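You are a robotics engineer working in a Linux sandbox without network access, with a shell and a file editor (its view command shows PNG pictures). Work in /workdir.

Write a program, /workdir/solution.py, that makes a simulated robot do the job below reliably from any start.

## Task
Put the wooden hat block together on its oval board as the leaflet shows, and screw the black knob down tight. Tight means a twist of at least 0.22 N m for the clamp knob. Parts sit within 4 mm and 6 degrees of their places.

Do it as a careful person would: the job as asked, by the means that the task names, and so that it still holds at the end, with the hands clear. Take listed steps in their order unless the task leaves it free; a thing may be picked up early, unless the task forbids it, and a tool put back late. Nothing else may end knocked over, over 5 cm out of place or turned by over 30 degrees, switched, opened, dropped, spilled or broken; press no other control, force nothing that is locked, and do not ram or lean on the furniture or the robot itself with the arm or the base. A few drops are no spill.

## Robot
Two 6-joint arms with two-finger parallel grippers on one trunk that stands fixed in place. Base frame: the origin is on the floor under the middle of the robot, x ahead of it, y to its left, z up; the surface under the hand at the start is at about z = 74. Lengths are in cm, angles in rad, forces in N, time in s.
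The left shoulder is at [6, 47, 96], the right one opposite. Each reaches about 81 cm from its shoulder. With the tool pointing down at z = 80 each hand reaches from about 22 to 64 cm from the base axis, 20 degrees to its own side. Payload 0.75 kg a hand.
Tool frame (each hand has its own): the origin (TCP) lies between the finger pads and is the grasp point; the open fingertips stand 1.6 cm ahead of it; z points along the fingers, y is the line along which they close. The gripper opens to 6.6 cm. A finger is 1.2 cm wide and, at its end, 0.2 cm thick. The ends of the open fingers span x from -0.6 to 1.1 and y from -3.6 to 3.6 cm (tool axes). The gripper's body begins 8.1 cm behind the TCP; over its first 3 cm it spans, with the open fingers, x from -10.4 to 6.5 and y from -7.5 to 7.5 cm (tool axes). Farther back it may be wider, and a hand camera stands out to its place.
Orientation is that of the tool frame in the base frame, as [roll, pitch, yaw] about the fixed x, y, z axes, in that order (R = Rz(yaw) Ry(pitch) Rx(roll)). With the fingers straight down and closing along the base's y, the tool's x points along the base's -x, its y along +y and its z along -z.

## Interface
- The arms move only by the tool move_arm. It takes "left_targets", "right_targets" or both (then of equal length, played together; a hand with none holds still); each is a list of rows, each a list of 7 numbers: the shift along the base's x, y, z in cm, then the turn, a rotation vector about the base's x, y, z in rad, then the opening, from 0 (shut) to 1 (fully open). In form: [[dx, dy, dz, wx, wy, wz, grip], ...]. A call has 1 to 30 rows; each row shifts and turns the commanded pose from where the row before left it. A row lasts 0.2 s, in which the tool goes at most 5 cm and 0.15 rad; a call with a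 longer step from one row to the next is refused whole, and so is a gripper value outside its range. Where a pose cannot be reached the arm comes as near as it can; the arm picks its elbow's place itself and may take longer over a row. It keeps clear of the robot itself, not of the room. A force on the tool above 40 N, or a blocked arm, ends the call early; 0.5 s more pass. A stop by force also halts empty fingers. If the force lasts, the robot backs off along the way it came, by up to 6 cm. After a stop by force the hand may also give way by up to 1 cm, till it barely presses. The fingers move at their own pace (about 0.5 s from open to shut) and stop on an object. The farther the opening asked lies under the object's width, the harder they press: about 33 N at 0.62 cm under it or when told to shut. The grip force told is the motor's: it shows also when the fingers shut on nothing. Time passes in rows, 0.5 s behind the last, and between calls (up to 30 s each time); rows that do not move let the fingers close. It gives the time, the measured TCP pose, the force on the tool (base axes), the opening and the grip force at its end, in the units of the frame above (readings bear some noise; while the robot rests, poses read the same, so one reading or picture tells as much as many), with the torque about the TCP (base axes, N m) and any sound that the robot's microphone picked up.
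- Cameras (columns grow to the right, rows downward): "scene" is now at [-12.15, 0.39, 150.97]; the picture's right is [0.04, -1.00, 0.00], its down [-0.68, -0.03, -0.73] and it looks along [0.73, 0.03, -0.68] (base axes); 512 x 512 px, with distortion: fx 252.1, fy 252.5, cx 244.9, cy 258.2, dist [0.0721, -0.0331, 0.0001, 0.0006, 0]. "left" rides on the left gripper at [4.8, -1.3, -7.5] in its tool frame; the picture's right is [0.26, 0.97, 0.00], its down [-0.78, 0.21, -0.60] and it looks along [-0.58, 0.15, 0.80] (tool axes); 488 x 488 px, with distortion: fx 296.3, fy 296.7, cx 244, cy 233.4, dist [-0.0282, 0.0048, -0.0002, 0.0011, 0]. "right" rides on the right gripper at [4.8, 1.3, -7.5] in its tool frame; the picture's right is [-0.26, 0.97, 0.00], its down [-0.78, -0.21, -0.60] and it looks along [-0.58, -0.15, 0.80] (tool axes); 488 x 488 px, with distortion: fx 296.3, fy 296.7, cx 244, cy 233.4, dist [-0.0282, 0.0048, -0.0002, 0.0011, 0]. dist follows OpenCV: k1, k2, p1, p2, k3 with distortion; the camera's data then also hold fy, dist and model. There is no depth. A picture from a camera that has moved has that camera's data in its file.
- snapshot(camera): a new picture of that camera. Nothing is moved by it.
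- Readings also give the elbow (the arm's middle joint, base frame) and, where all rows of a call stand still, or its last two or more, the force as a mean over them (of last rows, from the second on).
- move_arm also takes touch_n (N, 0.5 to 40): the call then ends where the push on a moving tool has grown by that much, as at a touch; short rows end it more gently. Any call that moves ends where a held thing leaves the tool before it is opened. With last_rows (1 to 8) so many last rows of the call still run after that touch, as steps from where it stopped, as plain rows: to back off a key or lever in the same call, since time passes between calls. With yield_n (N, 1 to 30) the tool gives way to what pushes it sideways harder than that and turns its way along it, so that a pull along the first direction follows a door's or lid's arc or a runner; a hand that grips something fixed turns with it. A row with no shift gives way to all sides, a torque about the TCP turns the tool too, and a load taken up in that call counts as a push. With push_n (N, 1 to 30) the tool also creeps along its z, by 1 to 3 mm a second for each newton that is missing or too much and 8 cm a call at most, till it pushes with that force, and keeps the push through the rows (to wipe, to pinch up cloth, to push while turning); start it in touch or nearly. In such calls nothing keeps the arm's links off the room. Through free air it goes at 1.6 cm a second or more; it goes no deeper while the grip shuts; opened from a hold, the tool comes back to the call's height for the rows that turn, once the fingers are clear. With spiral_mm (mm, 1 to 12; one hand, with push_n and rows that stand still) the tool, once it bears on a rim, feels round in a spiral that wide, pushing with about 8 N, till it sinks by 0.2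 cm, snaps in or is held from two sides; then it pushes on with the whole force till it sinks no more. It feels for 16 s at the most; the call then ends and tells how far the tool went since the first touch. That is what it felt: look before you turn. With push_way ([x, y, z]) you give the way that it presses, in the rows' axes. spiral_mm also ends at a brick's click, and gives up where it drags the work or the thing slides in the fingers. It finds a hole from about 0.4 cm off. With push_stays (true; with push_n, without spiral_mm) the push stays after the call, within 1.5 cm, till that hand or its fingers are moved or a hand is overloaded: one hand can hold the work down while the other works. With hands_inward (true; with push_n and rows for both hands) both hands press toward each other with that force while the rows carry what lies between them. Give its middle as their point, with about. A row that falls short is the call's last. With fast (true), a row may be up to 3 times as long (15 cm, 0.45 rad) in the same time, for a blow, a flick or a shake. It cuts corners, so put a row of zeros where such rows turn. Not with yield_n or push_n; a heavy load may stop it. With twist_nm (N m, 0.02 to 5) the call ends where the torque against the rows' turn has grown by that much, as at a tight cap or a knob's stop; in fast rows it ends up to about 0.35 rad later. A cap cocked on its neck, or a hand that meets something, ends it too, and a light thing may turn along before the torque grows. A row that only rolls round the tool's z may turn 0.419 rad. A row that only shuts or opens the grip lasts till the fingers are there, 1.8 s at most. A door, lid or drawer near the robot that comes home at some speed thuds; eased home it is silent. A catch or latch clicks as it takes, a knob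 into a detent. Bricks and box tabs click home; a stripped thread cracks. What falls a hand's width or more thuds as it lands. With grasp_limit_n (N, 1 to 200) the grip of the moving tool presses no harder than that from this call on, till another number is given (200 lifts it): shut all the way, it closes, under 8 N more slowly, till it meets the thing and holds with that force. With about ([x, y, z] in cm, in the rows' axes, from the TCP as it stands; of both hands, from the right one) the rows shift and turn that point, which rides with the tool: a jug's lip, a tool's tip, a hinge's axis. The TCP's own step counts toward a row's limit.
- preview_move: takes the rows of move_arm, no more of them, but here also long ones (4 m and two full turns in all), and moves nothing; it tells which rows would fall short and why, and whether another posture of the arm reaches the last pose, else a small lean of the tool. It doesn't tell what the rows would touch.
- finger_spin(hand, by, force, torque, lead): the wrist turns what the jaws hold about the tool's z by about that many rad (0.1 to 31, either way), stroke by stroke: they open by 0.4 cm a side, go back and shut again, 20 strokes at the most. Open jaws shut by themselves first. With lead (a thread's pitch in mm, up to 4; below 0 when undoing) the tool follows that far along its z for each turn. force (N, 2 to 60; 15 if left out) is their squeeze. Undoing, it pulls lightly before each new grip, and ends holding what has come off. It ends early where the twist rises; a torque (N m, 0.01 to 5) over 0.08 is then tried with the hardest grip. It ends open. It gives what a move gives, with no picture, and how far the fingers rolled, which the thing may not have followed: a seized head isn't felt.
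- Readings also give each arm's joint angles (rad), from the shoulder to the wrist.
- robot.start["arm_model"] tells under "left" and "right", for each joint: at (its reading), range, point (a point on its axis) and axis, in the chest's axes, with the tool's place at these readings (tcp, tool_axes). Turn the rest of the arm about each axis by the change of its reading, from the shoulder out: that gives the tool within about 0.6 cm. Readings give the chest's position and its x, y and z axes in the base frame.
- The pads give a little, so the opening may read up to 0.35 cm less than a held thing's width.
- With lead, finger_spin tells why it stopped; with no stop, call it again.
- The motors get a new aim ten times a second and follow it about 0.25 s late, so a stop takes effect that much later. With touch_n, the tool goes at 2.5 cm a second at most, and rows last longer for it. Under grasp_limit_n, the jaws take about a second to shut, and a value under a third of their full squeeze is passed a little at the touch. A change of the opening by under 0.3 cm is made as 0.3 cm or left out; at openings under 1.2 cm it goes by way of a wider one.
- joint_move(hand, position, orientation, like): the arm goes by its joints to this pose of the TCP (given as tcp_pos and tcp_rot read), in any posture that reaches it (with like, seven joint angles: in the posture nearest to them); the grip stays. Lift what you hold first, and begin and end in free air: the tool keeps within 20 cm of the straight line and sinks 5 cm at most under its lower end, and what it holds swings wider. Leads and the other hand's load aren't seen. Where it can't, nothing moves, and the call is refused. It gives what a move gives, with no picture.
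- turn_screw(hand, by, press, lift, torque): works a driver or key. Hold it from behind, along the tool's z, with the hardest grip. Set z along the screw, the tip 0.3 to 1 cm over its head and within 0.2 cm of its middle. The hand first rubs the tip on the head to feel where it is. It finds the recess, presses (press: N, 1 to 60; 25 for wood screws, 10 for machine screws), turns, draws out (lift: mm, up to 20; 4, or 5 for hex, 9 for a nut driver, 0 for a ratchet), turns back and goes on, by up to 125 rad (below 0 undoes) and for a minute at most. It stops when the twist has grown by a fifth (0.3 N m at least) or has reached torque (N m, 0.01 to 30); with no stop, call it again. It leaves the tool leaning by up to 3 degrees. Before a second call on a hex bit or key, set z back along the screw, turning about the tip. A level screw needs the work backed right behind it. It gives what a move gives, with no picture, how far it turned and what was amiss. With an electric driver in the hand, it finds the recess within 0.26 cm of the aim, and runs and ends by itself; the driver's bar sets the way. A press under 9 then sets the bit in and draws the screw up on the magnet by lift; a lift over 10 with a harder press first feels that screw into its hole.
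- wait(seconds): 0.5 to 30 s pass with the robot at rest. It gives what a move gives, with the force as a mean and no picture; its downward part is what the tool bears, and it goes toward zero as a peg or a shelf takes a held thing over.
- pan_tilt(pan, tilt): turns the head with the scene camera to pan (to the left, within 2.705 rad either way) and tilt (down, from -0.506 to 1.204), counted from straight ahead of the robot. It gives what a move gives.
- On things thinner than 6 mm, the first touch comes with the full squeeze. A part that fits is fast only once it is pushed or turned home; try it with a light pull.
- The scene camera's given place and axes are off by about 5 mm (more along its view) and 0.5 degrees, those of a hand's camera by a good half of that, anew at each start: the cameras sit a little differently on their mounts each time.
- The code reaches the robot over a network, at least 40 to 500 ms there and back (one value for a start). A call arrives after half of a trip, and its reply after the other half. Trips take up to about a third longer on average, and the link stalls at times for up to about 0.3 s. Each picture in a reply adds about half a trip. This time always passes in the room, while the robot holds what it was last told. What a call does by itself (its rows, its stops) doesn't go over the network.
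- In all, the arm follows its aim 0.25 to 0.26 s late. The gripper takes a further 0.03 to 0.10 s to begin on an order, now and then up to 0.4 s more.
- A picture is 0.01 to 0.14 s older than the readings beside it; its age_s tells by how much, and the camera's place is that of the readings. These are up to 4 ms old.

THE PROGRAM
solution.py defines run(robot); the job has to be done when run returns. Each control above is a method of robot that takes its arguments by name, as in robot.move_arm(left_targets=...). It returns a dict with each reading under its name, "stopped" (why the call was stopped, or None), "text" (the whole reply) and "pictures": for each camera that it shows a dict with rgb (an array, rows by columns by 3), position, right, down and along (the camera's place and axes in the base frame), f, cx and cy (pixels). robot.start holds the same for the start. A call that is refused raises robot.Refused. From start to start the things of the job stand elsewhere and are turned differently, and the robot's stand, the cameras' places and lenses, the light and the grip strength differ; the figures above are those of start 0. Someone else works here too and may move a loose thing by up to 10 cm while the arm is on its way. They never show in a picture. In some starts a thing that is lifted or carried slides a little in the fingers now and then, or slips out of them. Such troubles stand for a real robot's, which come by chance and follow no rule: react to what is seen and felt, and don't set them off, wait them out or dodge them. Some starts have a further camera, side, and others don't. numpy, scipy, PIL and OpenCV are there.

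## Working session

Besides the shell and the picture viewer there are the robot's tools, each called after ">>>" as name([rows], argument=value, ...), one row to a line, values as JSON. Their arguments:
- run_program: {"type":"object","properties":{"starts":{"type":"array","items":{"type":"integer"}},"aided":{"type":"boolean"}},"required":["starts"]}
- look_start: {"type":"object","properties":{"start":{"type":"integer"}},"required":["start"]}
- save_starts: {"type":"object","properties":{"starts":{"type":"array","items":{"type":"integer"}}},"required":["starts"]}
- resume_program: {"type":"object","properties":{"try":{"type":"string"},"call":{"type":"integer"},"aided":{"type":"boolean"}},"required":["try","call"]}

Start 0 reads:
time_s: 0.0
left_tcp_pos: [37.11, 18.96, 97.92]
left_tcp_rot: [3.131, -0.014, 3.138]
left_force: [-0.8, 0.6, 0.8]
left_moment: [0.02, 0.0, -0.01]
left_grip_width: 6.6
left_grasp_force: 0.1
left_joint angles: [0.733, 0.236, 0.0, 1.532, 0.002, 1.389, 0.73]
left_elbow: [15.51, 38.4, 123.79]
right_tcp_pos: [33.43, -11.29, 105.25]
right_tcp_rot: [-3.129, -0.009, -3.138]
right_force: [0.9, -0.2, -0.1]
right_moment: [0.01, 0.04, 0.03]
right_grip_width: 6.6
right_grasp_force: 0.1
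right_joint angles: [0.916, 0.335, 0.0, 1.141, 0.0, 1.681, 0.911]
right_elbow: [15.39, -34.71, 122.39]
chest position: [-0.0, -0.01, 96.01]
chest axes: [[1.0, 0.0, 0.0], [0.0, 1.0, 0.0], [0.0, 0.0, 1.0]]
head pan, tilt: [0.045, 0.747]
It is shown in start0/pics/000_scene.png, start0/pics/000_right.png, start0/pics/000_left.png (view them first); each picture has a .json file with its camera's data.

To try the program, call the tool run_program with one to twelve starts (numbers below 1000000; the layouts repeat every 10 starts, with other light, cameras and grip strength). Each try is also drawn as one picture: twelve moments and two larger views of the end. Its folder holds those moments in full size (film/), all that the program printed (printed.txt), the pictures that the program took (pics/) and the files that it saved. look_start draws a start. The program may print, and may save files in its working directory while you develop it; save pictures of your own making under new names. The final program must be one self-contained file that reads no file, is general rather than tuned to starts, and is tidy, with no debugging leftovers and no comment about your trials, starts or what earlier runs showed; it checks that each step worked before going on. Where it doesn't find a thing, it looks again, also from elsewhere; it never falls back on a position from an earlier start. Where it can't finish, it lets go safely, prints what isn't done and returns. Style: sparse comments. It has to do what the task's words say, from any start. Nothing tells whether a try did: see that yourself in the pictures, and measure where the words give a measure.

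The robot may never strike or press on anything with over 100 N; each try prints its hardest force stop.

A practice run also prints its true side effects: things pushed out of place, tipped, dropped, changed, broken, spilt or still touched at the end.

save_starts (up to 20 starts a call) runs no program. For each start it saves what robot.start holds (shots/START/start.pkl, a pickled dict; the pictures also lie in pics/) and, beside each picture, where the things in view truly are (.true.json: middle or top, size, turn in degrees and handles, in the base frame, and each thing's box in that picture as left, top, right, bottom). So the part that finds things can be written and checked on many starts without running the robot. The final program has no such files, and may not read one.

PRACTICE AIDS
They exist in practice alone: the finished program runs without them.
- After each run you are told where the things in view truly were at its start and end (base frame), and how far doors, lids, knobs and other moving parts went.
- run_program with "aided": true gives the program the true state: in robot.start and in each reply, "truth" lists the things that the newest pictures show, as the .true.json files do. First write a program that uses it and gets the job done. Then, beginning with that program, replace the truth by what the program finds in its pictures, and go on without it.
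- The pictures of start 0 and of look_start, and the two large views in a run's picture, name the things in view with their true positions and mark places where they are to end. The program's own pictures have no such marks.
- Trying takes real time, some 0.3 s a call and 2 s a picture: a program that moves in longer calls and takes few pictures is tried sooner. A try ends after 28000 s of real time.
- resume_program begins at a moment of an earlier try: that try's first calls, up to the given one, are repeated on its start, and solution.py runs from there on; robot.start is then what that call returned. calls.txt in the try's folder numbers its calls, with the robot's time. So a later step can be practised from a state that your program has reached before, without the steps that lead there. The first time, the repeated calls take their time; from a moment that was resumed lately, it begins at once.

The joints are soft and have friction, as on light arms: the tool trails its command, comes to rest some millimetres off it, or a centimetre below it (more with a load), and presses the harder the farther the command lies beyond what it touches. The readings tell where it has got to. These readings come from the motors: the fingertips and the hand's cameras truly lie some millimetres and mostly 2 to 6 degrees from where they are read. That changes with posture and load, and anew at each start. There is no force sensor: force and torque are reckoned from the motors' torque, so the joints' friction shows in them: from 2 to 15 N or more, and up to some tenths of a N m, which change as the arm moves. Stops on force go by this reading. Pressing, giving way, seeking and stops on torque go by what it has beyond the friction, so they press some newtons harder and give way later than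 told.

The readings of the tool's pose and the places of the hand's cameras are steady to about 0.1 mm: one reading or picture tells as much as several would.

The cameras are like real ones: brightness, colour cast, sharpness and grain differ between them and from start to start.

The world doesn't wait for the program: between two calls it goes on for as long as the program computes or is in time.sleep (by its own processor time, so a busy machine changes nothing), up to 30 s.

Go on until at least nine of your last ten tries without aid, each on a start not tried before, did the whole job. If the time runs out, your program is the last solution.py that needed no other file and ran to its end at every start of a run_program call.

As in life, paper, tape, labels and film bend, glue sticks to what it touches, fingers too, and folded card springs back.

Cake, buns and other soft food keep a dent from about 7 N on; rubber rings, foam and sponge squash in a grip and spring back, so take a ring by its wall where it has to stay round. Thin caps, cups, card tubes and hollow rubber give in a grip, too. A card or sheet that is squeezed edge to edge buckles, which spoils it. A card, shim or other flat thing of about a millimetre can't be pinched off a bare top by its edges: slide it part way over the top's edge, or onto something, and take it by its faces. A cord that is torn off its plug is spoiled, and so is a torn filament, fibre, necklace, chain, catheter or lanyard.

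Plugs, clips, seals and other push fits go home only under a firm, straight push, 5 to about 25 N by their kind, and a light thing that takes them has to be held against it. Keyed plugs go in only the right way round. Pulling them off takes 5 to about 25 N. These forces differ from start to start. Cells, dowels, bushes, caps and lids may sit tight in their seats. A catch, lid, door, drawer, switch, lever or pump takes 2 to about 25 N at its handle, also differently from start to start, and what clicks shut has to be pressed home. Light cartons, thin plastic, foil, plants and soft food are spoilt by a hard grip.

```bash
cd /workdir; ls -laR . | head -50; cat start0/pics/*.json; nproc; free -g; python3 -V; python3 -c "import numpy, scipy, cv2, PIL; print(numpy.__version__, scipy.__version__, cv2.__version__, PIL.__version__)"
```

```text
.:
total 16
drwxr-xr-x  4 agent agent 4096 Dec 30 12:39 .
drwxr-xr-x 22 root  root  4096 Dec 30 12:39 ..
drwxr-xr-x  2 agent agent 4096 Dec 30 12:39 pics
drwxr-xr-x  3 agent agent 4096 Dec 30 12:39 start0

./pics:
total 8
drwxr-xr-x 2 agent agent 4096 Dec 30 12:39 .
drwxr-xr-x 4 agent agent 4096 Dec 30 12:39 ..

./start0:
total 12
drwxr-xr-x 3 agent agent 4096 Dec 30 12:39 .
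drwxr-xr-x 4 agent agent 4096 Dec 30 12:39 ..
drwxr-xr-x 2 agent agent 4096 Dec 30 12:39 pics

./start0/pics:
total 1096
drwxr-xr-x 2 agent agent   4096 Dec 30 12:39 .
drwxr-xr-x 3 agent agent   4096 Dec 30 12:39 ..
-rw-r--r-- 1 agent agent    275 Jan  1  1970 000_left.json
-rw-r--r-- 1 agent agent 365103 Jan  1  1970 000_left.png
-rw-r--r-- 1 agent agent    276 Jan  1  1970 000_right.json
-rw-r--r-- 1 agent agent 344820 Jan  1  1970 000_right.png
-rw-r--r-- 1 agent agent    271 Jan  1  1970 000_scene.json
-rw-r--r-- 1 agent agent 383520 Jan  1  1970 000_scene.png
{"position": [32.37, 17.58, 105.41], "right": [-0.2539, 0.9672, 0.0127], "down": [0.7835, 0.1981, 0.5889], "along": [0.5671, 0.1595, -0.8081], "f": 296.3, "cx": 244.0, "cy": 233.4, "fy": 296.7, "dist": [-0.0282, 0.0048, -0.0002, 0.0011, 0], "model": "radial", "age_s": 0.029}{"position": [28.72, -9.91, 112.73], "right": [0.2513, 0.9678, -0.014], "down": [0.7815, -0.1943, 0.5929], "along": [0.5711, -0.1599, -0.8052], "f": 296.3, "cx": 244.0, "cy": 233.4, "fy": 296.7, "dist": [-0.0282, 0.0048, -0.0002, 0.0011, 0], "model": "radial", "age_s": 0.038}{"position": [-12.15, 0.39, 150.97], "right": [0.045, -0.999, 0.0], "down": [-0.6794, -0.0306, -0.7332], "along": [0.7324, 0.033, -0.6801], "f": 252.1, "cx": 244.9, "cy": 258.2, "fy": 252.5, "dist": [0.0721, -0.0331, 0.0001, 0.0006, 0], "model": "radial", "age_s": 0.033}2
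               total        used        free      shared  buff/cache   available
Mem:               3           0           3           0           0           3
Swap:              0           0           0
Python 3.13.15
2.3.5 1.16.1 4.12.0 12.3.0
```

View /workdir/start0/pics/000_scene.png

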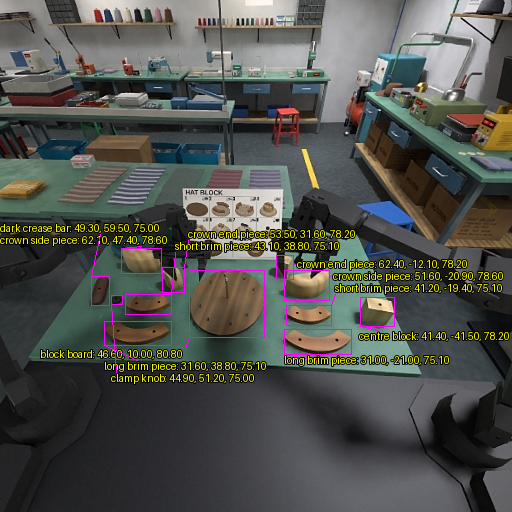

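View /workdir/start0/pics/000_right.png

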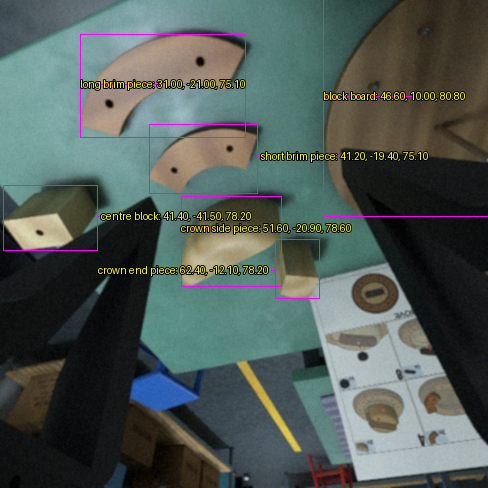

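View /workdir/start0/pics/000_left.png

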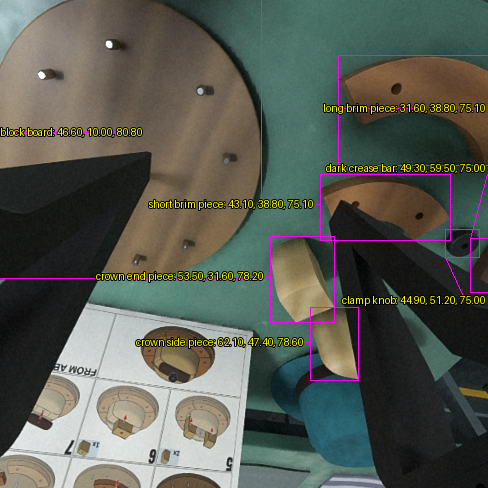

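>>> save_starts(starts=[0,1,2,3,4,5,6,7,8,9])

```text
shots/0: start.pkl, pics/000_scene.true.json, pics/000_right.true.json, pics/000_left.true.json
shots/1: start.pkl, pics/000_scene.true.json, pics/000_right.true.json, pics/000_left.true.json
shots/2: start.pkl, pics/000_scene.true.json, pics/000_right.true.json, pics/000_left.true.json
shots/3: start.pkl, pics/000_scene.true.json, pics/000_right.true.json, pics/000_left.true.json
shots/4: start.pkl, pics/000_scene.true.json, pics/000_right.true.json, pics/000_left.true.json
shots/5: start.pkl, pics/000_scene.true.json, pics/000_right.true.json, pics/000_left.true.json
shots/6: start.pkl, pics/000_scene.true.json, pics/000_right.true.json, pics/000_left.true.json
shots/7: start.pkl, pics/000_scene.true.json, pics/000_right.true.json, pics/000_left.true.json
shots/8: start.pkl, pics/000_scene.true.json, pics/000_right.true.json, pics/000_left.true.json
shots/9: start.pkl, pics/000_scene.true.json, pics/000_right.true.json, pics/000_left.true.json
```

```bash
cd /workdir; ls -R shots/0; cat shots/0/pics/000_scene.true.json; echo; python3 -c "
import pickle
s=pickle.load(open('shots/0/start.pkl','rb'))
for k,v in s.items():
    if k=='pictures':
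        for c,p in v.items(): print(c,{a:(b if a!='rgb' else b.shape) for a,b in p.items()})
    else: print(k,':',v)
"
```

```text
shots/0:
pics
start.pkl

shots/0/pics:
000_left.json
000_left.png
000_left.true.json
000_right.json
000_right.png
000_right.true.json
000_scene.json
000_scene.png
000_scene.true.json
{"time_s": 0.0, "things": [{"name": "block board", "centre": [46.6, 10.0, 80.8], "size": [30.4, 27.4, 13.5], "yaw": 170.0, "tilt": 0, "foot_top_z": [74.0, 87.5], "box": [189, 270, 264, 337]}, {"name": "long brim piece", "centre": [31.6, 38.8, 75.1], "size": [21.7, 7.5, 2.2], "yaw": -90.0, "tilt": 0, "foot_top_z": [74.0, 76.2], "box": [104, 321, 171, 345]}, {"name": "long brim piece", "centre": [31.0, -21.0, 75.1], "size": [21.7, 7.5, 2.2], "yaw": -87.0, "tilt": 0, "foot_top_z": [74.0, 76.2], "box": [284, 329, 351, 354]}, {"name": "short brim piece", "centre": [43.1, 38.8, 75.1], "size": [6.7, 15.7, 2.2], "yaw": -174.0, "tilt": 0, "foot_top_z": [74.0, 76.2], "box": [125, 294, 171, 314]}, {"name": "short brim piece", "centre": [41.2, -19.4, 75.1], "size": [6.7, 15.7, 2.2], "yaw": -177.0, "tilt": 0, "foot_top_z": [74.0, 76.2], "box": [286, 305, 331, 325]}, {"name": "crown side piece", "centre": [62.1, 47.4, 78.6], "size": [17.3, 5.2, 9.2], "yaw": -94.0, "tilt": 0, "foot_top_z": [74.0, 83.2], "box": [121, 248, 161, 273]}, {"name": "crown side piece", "centre": [51.6, -20.9, 78.6], "size": [17.3, 5.2, 9.2], "yaw": -75.0, "tilt": 0, "foot_top_z": [74.0, 83.2], "box": [284, 270, 329, 300]}, {"name": "crown end piece", "centre": [53.5, 31.6, 78.2], "size": [5.4, 4.8, 8.4], "yaw": -132.0, "tilt": 0, "foot_top_z": [74.0, 82.4], "box": [162, 267, 184, 292]}, {"name": "crown end piece", "centre": [62.4, -12.1, 78.2], "size": [5.4, 4.8, 8.4], "yaw": -25.0, "tilt": 0, "foot_top_z":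 [74.0, 82.4], "box": [276, 255, 293, 279]}, {"name": "centre block", "centre": [41.4, -41.5, 78.2], "size": [7.6, 4.8, 8.4], "yaw": 80.0, "tilt": 0, "foot_top_z": [74.0, 82.4], "box": [360, 297, 394, 326]}, {"name": "dark crease bar", "centre": [49.3, 59.5, 75.0], "size": [13.2, 4.7, 2.0], "yaw": -165.0, "tilt": 0, "foot_top_z": [74.0, 76.0], "box": [91, 276, 109, 305]}, {"name": "clamp knob", "centre": [44.9, 51.2, 75.0], "size": [3.6, 3.6, 2.0], "yaw": 27.0, "tilt": 0, "foot_top_z": [74.0, 76.0], "box": [111, 295, 122, 304]}]}
stopped : None
text : time_s: 0.0
left_tcp_pos: [37.11, 18.96, 97.92]
left_tcp_rot: [3.131, -0.014, 3.138]
left_force: [-0.8, 0.6, 0.8]
left_moment: [0.02, 0.0, -0.01]
left_grip_width: 6.6
left_grasp_force: 0.1
left_joint angles: [0.733, 0.236, 0.0, 1.532, 0.002, 1.389, 0.73]
left_elbow: [15.51, 38.4, 123.79]
right_tcp_pos: [33.43, -11.29, 105.25]
right_tcp_rot: [-3.129, -0.009, -3.138]
right_force: [0.9, -0.2, -0.1]
right_moment: [0.01, 0.04, 0.03]
right_grip_width: 6.6
right_grasp_force: 0.1
right_joint angles: [0.916, 0.335, 0.0, 1.141, 0.0, 1.681, 0.911]
right_elbow: [15.39, -34.71, 122.39]
chest position: [-0.0, -0.01, 96.01]
chest axes: [[1.0, 0.0, 0.0], [0.0, 1.0, 0.0], [0.0, 0.0, 1.0]]
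head pan, tilt: [0.045, 0.747]
time_s : 0.0
left_tcp_pos : [37.11, 18.96, 97.92]
left_tcp_rot : [3.131, -0.014, 3.138]
left_force : [-0.8, 0.6, 0.8]
left_moment : [0.02, 0.0, -0.01]
left_grip_width : 6.6
left_grasp_force : 0.1
left_joint angles : [0.733, 0.236, 0.0, 1.532, 0.002, 1.389, 0.73]
left_elbow : [15.51, 38.4, 123.79]
right_tcp_pos : [33.43, -11.29, 105.25]
right_tcp_rot : [-3.129, -0.009, -3.138]
right_force : [0.9, -0.2, -0.1]
right_moment : [0.01, 0.04, 0.03]
right_grip_width : 6.6
right_grasp_force : 0.1
right_joint angles : [0.916, 0.335, 0.0, 1.141, 0.0, 1.681, 0.911]
right_elbow : [15.39, -34.71, 122.39]
chest position : [-0.0, -0.01, 96.01]
chest axes : [[1.0, 0.0, 0.0], [0.0, 1.0, 0.0], [0.0, 0.0, 1.0]]
head pan, tilt : [0.045, 0.747]
scene {'position': array([-12.15,   0.39, 150.97]), 'right': array([ 0.045, -0.999,  0.   ]), 'down': array([-0.6794, -0.0306, -0.7332]), 'along': array([ 0.7324,  0.033 , -0.6801]), 'f': 252.1, 'cx': 244.9, 'cy': 258.2, 'fy': 252.5, 'dist': array([ 0.0721, -0.0331,  0.0001,  0.0006,  0.    ]), 'model': 'radial', 'age_s': 0.033, 'rgb': (512, 512, 3)}
right {'position': array([ 28.72,  -9.91, 112.73]), 'right': array([ 0.2513,  0.9678, -0.014 ]), 'down': array([ 0.7815, -0.1943,  0.5929]), 'along': array([ 0.5711, -0.1599, -0.8052]), 'f': 296.3, 'cx': 244.0, 'cy': 233.4, 'fy': 296.7, 'dist': array([-0.0282,  0.0048, -0.0002,  0.0011,  0.    ]), 'model': 'radial', 'age_s': 0.038, 'rgb': (488, 488, 3)}
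left {'position': array([ 32.37,  17.58, 105.41]), 'right': array([-0.2539,  0.9672,  0.0127]), 'down': array([0.7835, 0.1981, 0.5889]), 'along': array([ 0.5671,  0.1595, -0.8081]), 'f': 296.3, 'cx': 244.0, 'cy': 233.4, 'fy': 296.7, 'dist': array([-0.0282,  0.0048, -0.0002,  0.0011,  0.    ]), 'model': 'radial', 'age_s': 0.029, 'rgb': (488, 488, 3)}
arm_model : {'left': {'at': [0.73286, 0.23562, 0.0, 1.5331, 0.00209, 1.38963, 0.72867], 'range': [[-3.05433, 3.05433], [-1.81514, 1.22173], [0.0, 0.0], [0.03491, 3.10669], [-3.05433, 3.05433], [-1.8326, 2.19911], [-3.05433, 3.05433]], 'point': [[6.0, 47.0, -4.8], [6.0, 47.0, 0.0], [6.0, 47.0, 0.0], [15.51, 38.44, 27.78], [30.08, 25.32, 23.85], [37.37, 18.76, 21.88], [37.23, 18.86, 11.41]], 'axis': [[0.0, 0.0, -1.0], [0.669, 0.7433, 0.0], [0.0, 0.0, 0.0], [0.669, 0.7433, 0.0], [-0.7287, 0.6559, 0.1967], [0.6687, 0.7435, -0.0021], [0.0139, -0.0097, 0.9999]], 'slides': [False, False, False, False, False, False, False], 'tcp': [37.1, 18.96, 1.91], 'tool_axes': [[-0.9999, 0.0029, 0.0132], [0.0031, 0.9999, 0.0096], [-0.0131, 0.0097, -0.9999]]}, 'right': {'at': [0.91595, 0.33493, 0.0, 1.14127, 0.00035, 1.68128, 0.91124], 'range': [[-3.05433, 3.05433], [-1.81514, 1.22173], [0.0, 0.0], [0.03491, 3.10669], [-3.05433, 3.05433], [-1.8326, 2.19911], [-3.05433, 3.05433]], 'point': [[6.0, -47.0, -4.81], [6.0, -47.0, 0.0], [6.0, -47.0, 0.0], [15.43, -34.72, 26.38], [27.56, -18.93, 28.27], [33.62, -11.03, 29.21], [33.52, -11.16, 18.74]], 'axis': [[0.0, 0.0, 1.0], [-0.7931, 0.609, 0.0], [0.0, 0.0, 0.0], [-0.7931, 0.609, 0.0], [0.6063, 0.7896, 0.0945], [-0.7932, 0.609, 0.0003], [-0.0099, -0.0124, -0.9999]], 'slides': [False, False, False, False, False, False, False], 'tcp': [33.43, -11.28, 9.24], 'tool_axes': [[-1.0, -0.0038, 0.0091], [-0.0039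, 0.9999, -0.0124], [-0.0091, -0.0124, -0.9999]]}}
```

```bash
cd /workdir; python3 -c "
import pickle, json, numpy as np, cv2
ims=[]
for i in range(10):
    s=pickle.load(open(f'shots/{i}/start.pkl','rb'))
    print(i, list(s['pictures'].keys()), s['head pan, tilt'], s['chest position'], s['left_tcp_pos'], s['right_tcp_pos'], s['pictures']['scene']['position'], s['pictures']['scene']['f'], s['pictures']['left']['f'], s['pictures']['left']['rgb'].shape)
    t=json.load(open(f'shots/{i}/pics/000_scene.true.json'))
    for th in t['things']: print('    ',th['name'],th['centre'],th['size'],th['yaw'],th['foot_top_z'])
    ims.append(s['pictures']['scene']['rgb'])
ims=[cv2.resize(i,(512,512)) for i in ims]
cv2.imwrite('/tmp/a.png',np.vstack([np.hstack(ims[0:3]),np.hstack(ims[3:6])])[:,:,::-1])
cv2.imwrite('/tmp/b.png',np.vstack([np.hstack(ims[6:8]),np.hstack(ims[8:10])])[:,:,::-1])
"
```

```text
0 ['scene', 'right', 'left'] [0.045, 0.747] [-0.0, -0.01, 96.01] [37.11, 18.96, 97.92] [33.43, -11.29, 105.25] [-12.15   0.39 150.97] 252.1 296.3 (488, 488, 3)
     block board [46.6, 10.0, 80.8] [30.4, 27.4, 13.5] 170.0 [74.0, 87.5]
     long brim piece [31.6, 38.8, 75.1] [21.7, 7.5, 2.2] -90.0 [74.0, 76.2]
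     long brim piece [31.0, -21.0, 75.1] [21.7, 7.5, 2.2] -87.0 [74.0, 76.2]
     short brim piece [43.1, 38.8, 75.1] [6.7, 15.7, 2.2] -174.0 [74.0, 76.2]
     short brim piece [41.2, -19.4, 75.1] [6.7, 15.7, 2.2] -177.0 [74.0, 76.2]
     crown side piece [62.1, 47.4, 78.6] [17.3, 5.2, 9.2] -94.0 [74.0, 83.2]
     crown side piece [51.6, -20.9, 78.6] [17.3, 5.2, 9.2] -75.0 [74.0, 83.2]
     crown end piece [53.5, 31.6, 78.2] [5.4, 4.8, 8.4] -132.0 [74.0, 82.4]
     crown end piece [62.4, -12.1, 78.2] [5.4, 4.8, 8.4] -25.0 [74.0, 82.4]
     centre block [41.4, -41.5, 78.2] [7.6, 4.8, 8.4] 80.0 [74.0, 82.4]
     dark crease bar [49.3, 59.5, 75.0] [13.2, 4.7, 2.0] -165.0 [74.0, 76.0]
     clamp knob [44.9, 51.2, 75.0] [3.6, 3.6, 2.0] 27.0 [74.0, 76.0]
1 ['scene', 'right', 'left'] [-0.021, 0.951] [-0.01, -0.0, 95.97] [33.83, 9.76, 102.32] [35.01, -22.72, 106.1] [-13.24  -0.16 149.34] 271.8 296.3 (488, 488, 3)
     block board [45.5, 0.0, 80.8] [30.4, 27.4, 13.5] -90.0 [74.0, 87.5]
     long brim piece [31.7, 31.0, 75.1] [21.7, 7.5, 2.2] -87.0 [74.0, 76.2]
     long brim piece [31.3, -34.4, 75.1] [21.7, 7.5, 2.2] -94.0 [74.0, 76.2]
     short brim piece [42.6, 27.8, 75.1] [6.7, 15.7, 2.2] -170.0 [74.0, 76.2]
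     short brim piece [43.4, -26.9, 75.1] [6.7, 15.7, 2.2] -155.0 [74.0, 76.2]
     crown side piece [60.8, 36.3, 78.6] [17.3, 5.2, 9.2] -85.0 [74.0, 83.2]
     crown side piece [73.2, -27.6, 78.6] [17.3, 5.2, 9.2] 7.0 [74.0, 83.2]
     crown end piece [64.4, 10.4, 78.2] [5.4, 4.8, 8.4] -104.0 [74.0, 82.4]
     crown end piece [57.5, -21.4, 78.2] [5.4, 4.8, 8.4] -68.0 [74.0, 82.4]
     centre block [58.1, -32.6, 78.2] [7.6, 4.8, 8.4] 152.0 [74.0, 82.4]
     dark crease bar [56.6, 21.3, 75.0] [13.2, 4.7, 2.0] 2.0 [74.0, 76.0]
     clamp knob [50.8, 35.7, 75.0] [3.6, 3.6, 2.0] -86.0 [74.0, 76.0]
2 ['scene', 'right', 'left'] [0.045, 0.801] [-0.0, 0.02, 95.99] [32.81, 13.12, 104.66] [37.27, -18.65, 99.68] [-12.41   0.37 150.52] 238.1 296.3 (488, 488, 3)
     block board [42.1, 6.5, 80.8] [30.4, 27.4, 13.5] -177.0 [74.0, 87.5]
     long brim piece [30.0, 37.1, 75.1] [21.7, 7.5, 2.2] -87.0 [74.0, 76.2]
     long brim piece [30.7, -24.6, 75.1] [21.7, 7.5, 2.2] -87.0 [74.0, 76.2]
     short brim piece [41.6, 31.4, 75.1] [6.7, 15.7, 2.2] 173.0 [74.0, 76.2]
     short brim piece [41.8, -21.8, 75.1] [6.7, 15.7, 2.2] 176.0 [74.0, 76.2]
     crown side piece [57.0, 46.8, 78.6] [17.3, 5.2, 9.2] 2.0 [74.0, 83.2]
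     crown side piece [51.7, -27.1, 78.6] [17.3, 5.2, 9.2] 94.0 [74.0, 83.2]
     crown end piece [54.1, 27.5, 78.2] [5.4, 4.8, 8.4] -19.0 [74.0, 82.4]
     crown end piece [70.7, -25.9, 78.2] [5.4, 4.8, 8.4] 12.0 [74.0, 82.4]
     centre block [45.2, -44.8, 78.2] [7.6, 4.8, 8.4] -38.0 [74.0, 82.4]
     dark crease bar [54.3, 36.6, 75.0] [13.2, 4.7, 2.0] 5.0 [74.0, 76.0]
     clamp knob [35.4, 53.5, 75.0] [3.6, 3.6, 2.0] 75.0 [74.0, 76.0]
3 ['scene', 'right', 'left'] [0.106, 1.038] [-0.03, -0.0, 95.99] [33.66, 10.54, 102.78] [36.41, -20.41, 103.58] [-13.84   0.74 148.71] 234.8 296.3 (488, 488, 3)
     block board [48.7, 4.5, 80.8] [30.4, 27.4, 13.5] -91.0 [74.0, 87.5]
     long brim piece [35.3, 40.2, 75.1] [21.7, 7.5, 2.2] -88.0 [74.0, 76.2]
     long brim piece [34.3, -28.3, 75.1] [21.7, 7.5, 2.2] 99.0 [74.0, 76.2]
     short brim piece [44.9, 32.4, 75.1] [6.7, 15.7, 2.2] -179.0 [74.0, 76.2]
     short brim piece [45.6, -21.0, 75.1] [6.7, 15.7, 2.2] 176.0 [74.0, 76.2]
     crown side piece [62.9, 34.7, 78.6] [17.3, 5.2, 9.2] -79.0 [74.0, 83.2]
     crown side piece [65.3, -30.6, 78.6] [17.3, 5.2, 9.2] -150.0 [74.0, 83.2]
     crown end piece [69.5, 20.8, 78.2] [5.4, 4.8, 8.4] -83.0 [74.0, 82.4]
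     crown end piece [53.7, -17.8, 78.2] [5.4, 4.8, 8.4] -90.0 [74.0, 82.4]
     centre block [54.1, -42.8, 78.2] [7.6, 4.8, 8.4] 164.0 [74.0, 82.4]
     dark crease bar [53.5, 32.8, 75.0] [13.2, 4.7, 2.0] -92.0 [74.0, 76.0]
     clamp knob [43.9, 48.1, 75.0] [3.6, 3.6, 2.0] 77.0 [74.0, 76.0]
4 ['scene', 'right', 'left'] [-0.075, 1.04] [-0.01, 0.01, 96.0] [34.89, 4.81, 99.02] [43.85, -31.37, 104.23] [-13.83  -0.51 148.69] 233.7 296.3 (488, 488, 3)
     block board [45.5, 0.0, 80.8] [30.4, 27.4, 13.5] -90.0 [74.0, 87.5]
     long brim piece [31.5, 30.1, 75.1] [21.7, 7.5, 2.2] -80.0 [74.0, 76.2]
     long brim piece [30.7, -33.7, 75.1] [21.7, 7.5, 2.2] -92.0 [74.0, 76.2]
     short brim piece [48.3, 49.7, 75.1] [6.7, 15.7, 2.2] -9.0 [74.0, 76.2]
     short brim piece [45.2, -25.1, 75.1] [6.7, 15.7, 2.2] -180.0 [74.0, 76.2]
     crown side piece [59.4, 34.0, 78.6] [17.3, 5.2, 9.2] -106.0 [74.0, 83.2]
     crown side piece [61.3, -39.1, 78.6] [17.3, 5.2, 9.2] 95.0 [74.0, 83.2]
     crown end piece [58.4, 19.4, 78.2] [5.4, 4.8, 8.4] -79.0 [74.0, 82.4]
     crown end piece [59.3, -20.7, 78.2] [5.4, 4.8, 8.4] -103.0 [74.0, 82.4]
     centre block [34.6, -50.4, 78.2] [7.6, 4.8, 8.4] -20.0 [74.0, 82.4]
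     dark crease bar [46.0, 24.2, 75.0] [13.2, 4.7, 2.0] -129.0 [74.0, 76.0]
     clamp knob [42.4, 35.6, 75.0] [3.6, 3.6, 2.0] -167.0 [74.0, 76.0]
     leaflet [76.3, -5.0, 87.3] [42.0, 19.3, 26.5] -96.0 [74.0, 100.5]
5 ['scene', 'right', 'left'] [0.082, 0.745] [0.01, 0.01, 96.0] [33.39, 11.36, 105.02] [32.98, -12.51, 104.84] [-12.15   0.71 151.  ] 237.0 296.3 (488, 488, 3)
     block board [49.6, 6.3, 80.8] [30.4, 27.4, 13.5] -88.0 [74.0, 87.5]
     long brim piece [33.6, 38.5, 75.1] [21.7, 7.5, 2.2] 93.0 [74.0, 76.2]
     long brim piece [34.6, -29.3, 75.1] [21.7, 7.5, 2.2] 89.0 [74.0, 76.2]
     short brim piece [43.5, 34.0, 75.1] [6.7, 15.7, 2.2] 2.0 [74.0, 76.2]
     short brim piece [45.1, -24.7, 75.1] [6.7, 15.7, 2.2] -179.0 [74.0, 76.2]
     crown side piece [64.7, 53.0, 78.6] [17.3, 5.2, 9.2] 73.0 [74.0, 83.2]
     crown side piece [59.7, -19.2, 78.6] [17.3, 5.2, 9.2] 37.0 [74.0, 83.2]
     crown end piece [66.0, 33.8, 78.2] [5.4, 4.8, 8.4] -110.0 [74.0, 82.4]
     crown end piece [69.2, 6.1, 78.2] [5.4, 4.8, 8.4] 29.0 [74.0, 82.4]
     centre block [60.8, -36.3, 78.2] [7.6, 4.8, 8.4] 25.0 [74.0, 82.4]
     dark crease bar [55.9, 34.3, 75.0] [13.2, 4.7, 2.0] -68.0 [74.0, 76.0]
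     clamp knob [47.8, 51.1, 75.0] [3.6, 3.6, 2.0] 83.0 [74.0, 76.0]
6 ['scene', 'right', 'left'] [0.056, 0.962] [-0.02, 0.02, 96.0] [33.11, 12.22, 101.26] [31.24, -16.39, 106.68] [-13.31   0.42 149.26] 233.0 296.3 (488, 488, 3)
     block board [44.5, 7.6, 80.8] [30.4, 27.4, 13.5] -91.0 [74.0, 87.5]
     long brim piece [29.4, 41.7, 75.1] [21.7, 7.5, 2.2] -87.0 [74.0, 76.2]
     long brim piece [31.0, -24.6, 75.1] [21.7, 7.5, 2.2] -98.0 [74.0, 76.2]
     short brim piece [39.3, 32.7, 75.1] [6.7, 15.7, 2.2] -177.0 [74.0, 76.2]
     short brim piece [50.1, -18.7, 75.1] [6.7, 15.7, 2.2] 47.0 [74.0, 76.2]
     crown side piece [59.4, 46.2, 78.6] [17.3, 5.2, 9.2] -98.0 [74.0, 83.2]
     crown side piece [67.8, -24.9, 78.6] [17.3, 5.2, 9.2] -104.0 [74.0, 83.2]
     crown end piece [41.8, 51.7, 78.2] [5.4, 4.8, 8.4] 93.0 [74.0, 82.4]
     crown end piece [63.7, 10.7, 78.2] [5.4, 4.8, 8.4] -123.0 [74.0, 82.4]
     centre block [46.8, -37.2, 78.2] [7.6, 4.8, 8.4] 55.0 [74.0, 82.4]
     dark crease bar [49.3, 40.4, 75.0] [13.2, 4.7, 2.0] -104.0 [74.0, 76.0]
     clamp knob [51.7, 27.4, 75.0] [3.6, 3.6, 2.0] -144.0 [74.0, 76.0]
7 ['scene', 'right', 'left'] [0.016, 0.74] [0.01, 0.0, 96.0] [28.48, 4.6, 107.35] [30.32, -18.16, 106.89] [-1.2110e+01  1.5000e-01  1.5103e+02] 237.2 296.3 (488, 488, 3)
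     block board [48.0, -3.2, 80.8] [30.4, 27.4, 13.5] 177.0 [74.0, 87.5]
     long brim piece [29.9, 35.5, 75.1] [21.7, 7.5, 2.2] -89.0 [74.0, 76.2]
     long brim piece [31.6, -31.3, 75.1] [21.7, 7.5, 2.2] -90.0 [74.0, 76.2]
     short brim piece [39.5, 25.2, 75.1] [6.7, 15.7, 2.2] -179.0 [74.0, 76.2]
     short brim piece [56.4, -48.9, 75.1] [6.7, 15.7, 2.2] -163.0 [74.0, 76.2]
     crown side piece [59.0, 32.4, 78.6] [17.3, 5.2, 9.2] -92.0 [74.0, 83.2]
     crown side piece [68.3, -31.0, 78.6] [17.3, 5.2, 9.2] 177.0 [74.0, 83.2]
     crown end piece [53.8, 16.7, 78.2] [5.4, 4.8, 8.4] -124.0 [74.0, 82.4]
     crown end piece [42.9, -23.3, 78.2] [5.4, 4.8, 8.4] 93.0 [74.0, 82.4]
     centre block [44.4, -40.9, 78.2] [7.6, 4.8, 8.4] -130.0 [74.0, 82.4]
     dark crease bar [48.6, 28.5, 75.0] [13.2, 4.7, 2.0] -89.0 [74.0, 76.0]
     clamp knob [48.7, 47.4, 75.0] [3.6, 3.6, 2.0] 45.0 [74.0, 76.0]
8 ['scene', 'right', 'left'] [0.239, 1.045] [0.01, -0.01, 96.02] [37.58, 18.0, 101.38] [33.27, -11.65, 99.92] [-14.04   1.62 148.66] 236.3 296.3 (488, 488, 3)
     block board [42.3, 15.1, 80.8] [30.4, 27.4, 13.5] -91.0 [74.0, 87.5]
     long brim piece [30.6, 44.7, 75.1] [21.7, 7.5, 2.2] -86.0 [74.0, 76.2]
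     long brim piece [31.3, -15.1, 75.1] [21.7, 7.5, 2.2] -100.0 [74.0, 76.2]
     short brim piece [40.9, 41.7, 75.1] [6.7, 15.7, 2.2] -177.0 [74.0, 76.2]
     short brim piece [51.4, -8.0, 75.1] [6.7, 15.7, 2.2] 99.0 [74.0, 76.2]
     crown side piece [61.6, 48.1, 78.6] [17.3, 5.2, 9.2] 96.0 [74.0, 83.2]
     crown side piece [55.4, -23.1, 78.6] [17.3, 5.2, 9.2] -98.0 [74.0, 83.2]
     crown end piece [61.9, 25.4, 78.2] [5.4, 4.8, 8.4] -63.0 [74.0, 82.4]
     crown end piece [75.8, -22.8, 78.2] [5.4, 4.8, 8.4] -170.0 [74.0, 82.4]
     centre block [44.7, -27.7, 78.2] [7.6, 4.8, 8.4] 56.0 [74.0, 82.4]
     dark crease bar [52.6, 48.4, 75.0] [13.2, 4.7, 2.0] -92.0 [74.0, 76.0]
     clamp knob [39.5, 63.9, 75.0] [3.6, 3.6, 2.0] -178.0 [74.0, 76.0]
9 ['scene', 'right', 'left'] [0.157, 0.817] [0.0, 0.01, 96.0] [38.05, 25.53, 100.72] [33.74, -10.03, 98.71] [-12.58   1.29 150.39] 234.5 296.3 (488, 488, 3)
     block board [50.5, 15.0, 80.8] [30.4, 27.4, 13.5] -90.0 [74.0, 87.5]
     long brim piece [44.9, 60.0, 75.1] [21.7, 7.5, 2.2] 167.0 [74.0, 76.2]
     long brim piece [35.6, -21.0, 75.1] [21.7, 7.5, 2.2] -97.0 [74.0, 76.2]
     short brim piece [43.8, 40.6, 75.1] [6.7, 15.7, 2.2] 178.0 [74.0, 76.2]
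     short brim piece [49.5, -28.7, 75.1] [6.7, 15.7, 2.2] 167.0 [74.0, 76.2]
     crown side piece [63.6, 49.2, 78.6] [17.3, 5.2, 9.2] -105.0 [74.0, 83.2]
     crown side piece [68.2, -27.1, 78.6] [17.3, 5.2, 9.2] -160.0 [74.0, 83.2]
     crown end piece [69.7, 32.1, 78.2] [5.4, 4.8, 8.4] 10.0 [74.0, 82.4]
     crown end piece [65.4, -5.4, 78.2] [5.4, 4.8, 8.4] -59.0 [74.0, 82.4]
     centre block [49.4, -9.3, 78.2] [7.6, 4.8, 8.4] 81.0 [74.0, 82.4]
     dark crease bar [53.6, 42.8, 75.0] [13.2, 4.7, 2.0] -88.0 [74.0, 76.0]
     clamp knob [32.5, 33.4, 75.0] [3.6, 3.6, 2.0] 170.0 [74.0, 76.0]
```

View /tmp/a.png

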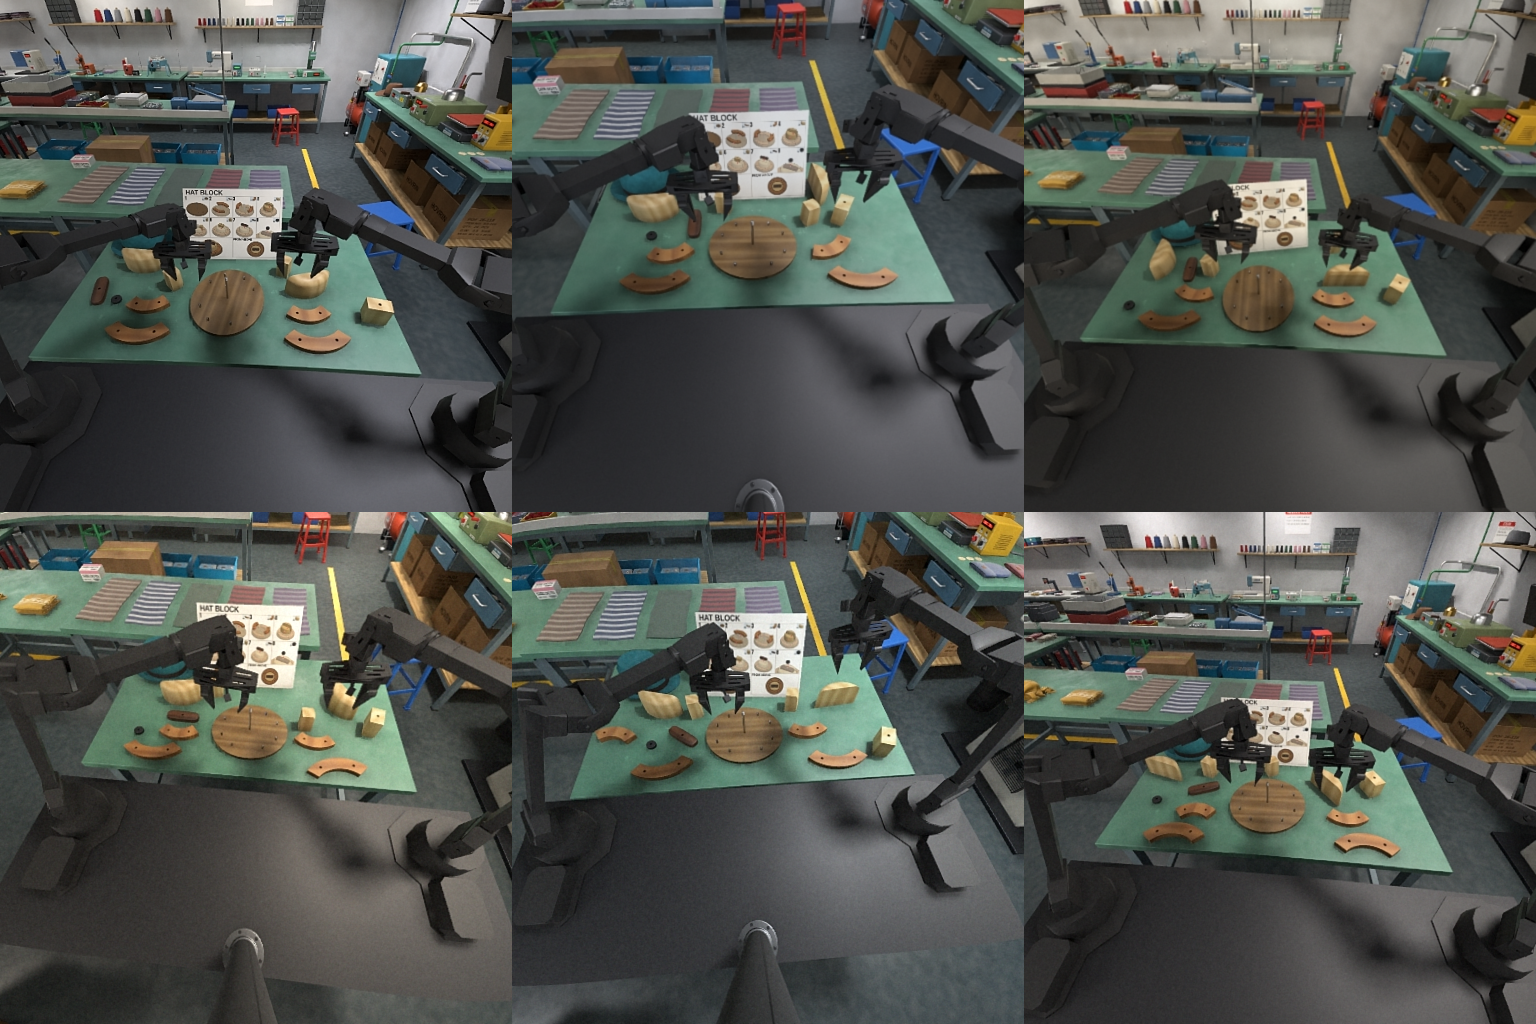

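View /tmp/b.png

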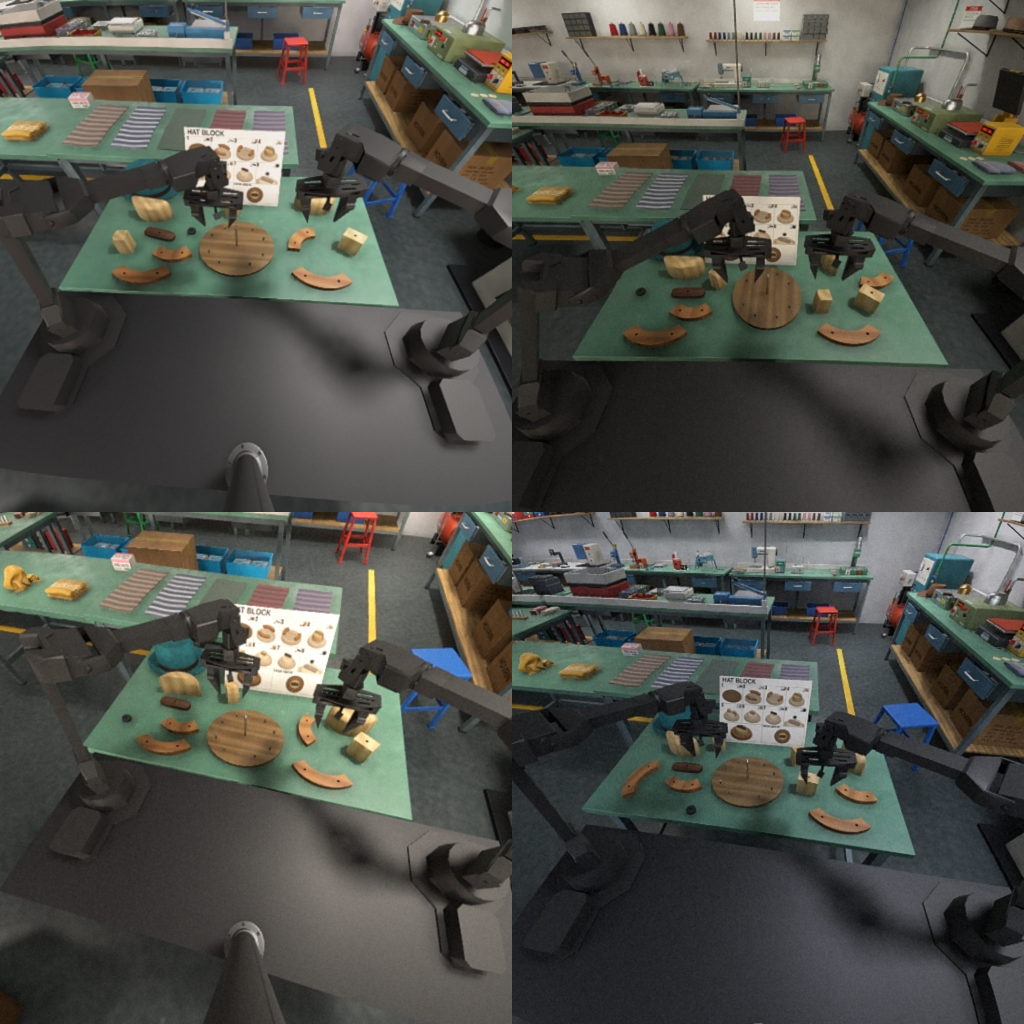

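>>> look_start(start=1)

```text
time_s: 0.0
left_tcp_pos: [33.83, 9.76, 102.32]
left_tcp_rot: [3.13, -0.011, 3.138]
left_force: [1.7, 0.2, -0.9]
left_moment: [-0.01, -0.01, 0.01]
left_grip_width: 6.61
left_grasp_force: 0.1
left_joint angles: [0.929, 0.387, 0.0, 1.159, 0.002, 1.613, 0.923]
left_elbow: [16.09, 33.49, 121.51]
right_tcp_pos: [35.01, -22.72, 106.1]
right_tcp_rot: [-3.131, -0.01, -3.138]
right_force: [0.2, 0.4, 0.5]
right_moment: [0.0, 0.0, -0.02]
right_grip_width: 6.61
right_grasp_force: 0.0
right_joint angles: [0.696, 0.073, 0.0, 1.478, 0.0, 1.606, 0.693]
right_elbow: [12.31, -41.8, 125.5]
chest position: [-0.01, -0.0, 95.97]
chest axes: [[1.0, 0.0004, 0.0], [-0.0004, 1.0, 0.0], [0.0, 0.0, 1.0]]
head pan, tilt: [-0.021, 0.951]
pictures: runs/002_start1/pics/000_scene.png, runs/002_start1/pics/000_right.png, runs/002_start1/pics/000_left.png
```

```bash
cd /workdir; for i in 0 1 2 3 4 5 6 7 8 9; do python3 -c "
import json
for c in ['left','right']:
    t=json.load(open('shots/$i/pics/000_%s.true.json'%c))
    for th in t['things']:
        if not any(k in th['name'] for k in ['brim','crown','centre','crease','clamp','board']): print($i,c,th)
"; done; cat shots/0/pics/000_left.true.json
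```

```text
4 left {'name': 'leaflet', 'centre': [76.3, -5.0, 87.3], 'size': [42.0, 19.3, 26.5], 'yaw': -96.0, 'tilt': 0, 'foot_top_z': [74.0, 100.5], 'box': [-15, 251, 238, 493]}
4 right {'name': 'leaflet', 'centre': [76.3, -5.0, 87.3], 'size': [42.0, 19.3, 26.5], 'yaw': -96.0, 'tilt': 0, 'foot_top_z': [74.0, 100.5], 'box': [323, 219, 504, 476]}
{"time_s": 0.0, "things": [{"name": "block board", "centre": [46.6, 10.0, 80.8], "size": [30.4, 27.4, 13.5], "yaw": 170.0, "tilt": 0, "foot_top_z": [74.0, 87.5], "box": [-10, -9, 261, 278]}, {"name": "long brim piece", "centre": [31.6, 38.8, 75.1], "size": [21.7, 7.5, 2.2], "yaw": -90.0, "tilt": 0, "foot_top_z": [74.0, 76.2], "box": [338, 55, 504, 165]}, {"name": "long brim piece", "centre": [31.0, -21.0, 75.1], "size": [21.7, 7.5, 2.2], "yaw": -87.0, "tilt": 0, "foot_top_z": [74.0, 76.2]}, {"name": "short brim piece", "centre": [43.1, 38.8, 75.1], "size": [6.7, 15.7, 2.2], "yaw": -174.0, "tilt": 0, "foot_top_z": [74.0, 76.2], "box": [320, 174, 450, 240]}, {"name": "short brim piece", "centre": [41.2, -19.4, 75.1], "size": [6.7, 15.7, 2.2], "yaw": -177.0, "tilt": 0, "foot_top_z": [74.0, 76.2]}, {"name": "crown side piece", "centre": [62.1, 47.4, 78.6], "size": [17.3, 5.2, 9.2], "yaw": -94.0, "tilt": 0, "foot_top_z": [74.0, 83.2], "box": [310, 307, 358, 380]}, {"name": "crown side piece", "centre": [51.6, -20.9, 78.6], "size": [17.3, 5.2, 9.2], "yaw": -75.0, "tilt": 0, "foot_top_z": [74.0, 83.2]}, {"name": "crown end piece", "centre": [53.5, 31.6, 78.2], "size": [5.4, 4.8, 8.4], "yaw": -132.0, "tilt": 0, "foot_top_z": [74.0, 82.4], "box": [270, 236, 334, 322]}, {"name": "crown end piece", "centre": [62.4, -12.1, 78.2], "size": [5.4, 4.8, 8.4], "yaw": -25.0, "tilt": 0, "foot_top_z": [74.0, 82.4]}, {"name": "centre block", "centre":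 [41.4, -41.5, 78.2], "size": [7.6, 4.8, 8.4], "yaw": 80.0, "tilt": 0, "foot_top_z": [74.0, 82.4]}, {"name": "dark crease bar", "centre": [49.3, 59.5, 75.0], "size": [13.2, 4.7, 2.0], "yaw": -165.0, "tilt": 0, "foot_top_z": [74.0, 76.0], "box": [470, 238, 504, 292]}, {"name": "clamp knob", "centre": [44.9, 51.2, 75.0], "size": [3.6, 3.6, 2.0], "yaw": 27.0, "tilt": 0, "foot_top_z": [74.0, 76.0], "box": [445, 229, 479, 257]}]}
```

View /workdir/runs/002_start1/pics/000_scene.png

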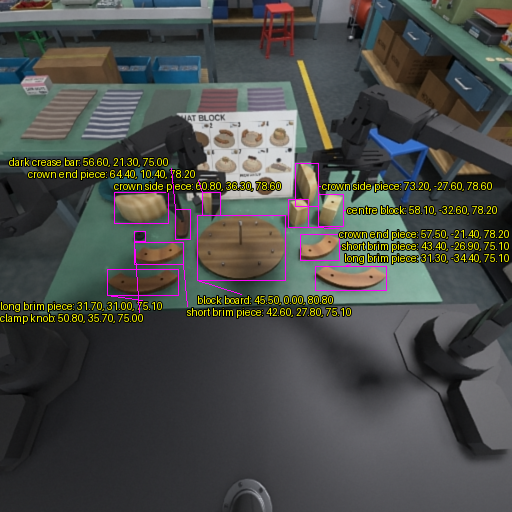

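```bash
cd /workdir; ls -R runs | head -30; python3 -c "
import pickle, json, numpy as np, cv2
ims=[]
for i in range(10):
    s=pickle.load(open(f'shots/{i}/start.pkl','rb'))
    ims.append(s['pictures']['left']['rgb']);ims.append(s['pictures']['right']['rgb'])
cv2.imwrite('/tmp/a.png',np.vstack([np.hstack(ims[0:4]),np.hstack(ims[4:8]),np.hstack(ims[8:12])])[:,:,::-1])
cv2.imwrite('/tmp/b.png',np.vstack([np.hstack(ims[12:16]),np.hstack(ims[16:20])])[:,:,::-1])
"
```

```text
runs:
002_start1

runs/002_start1:
pics

runs/002_start1/pics:
000_left.json
000_left.png
000_right.json
000_right.png
000_scene.json
000_scene.png
```

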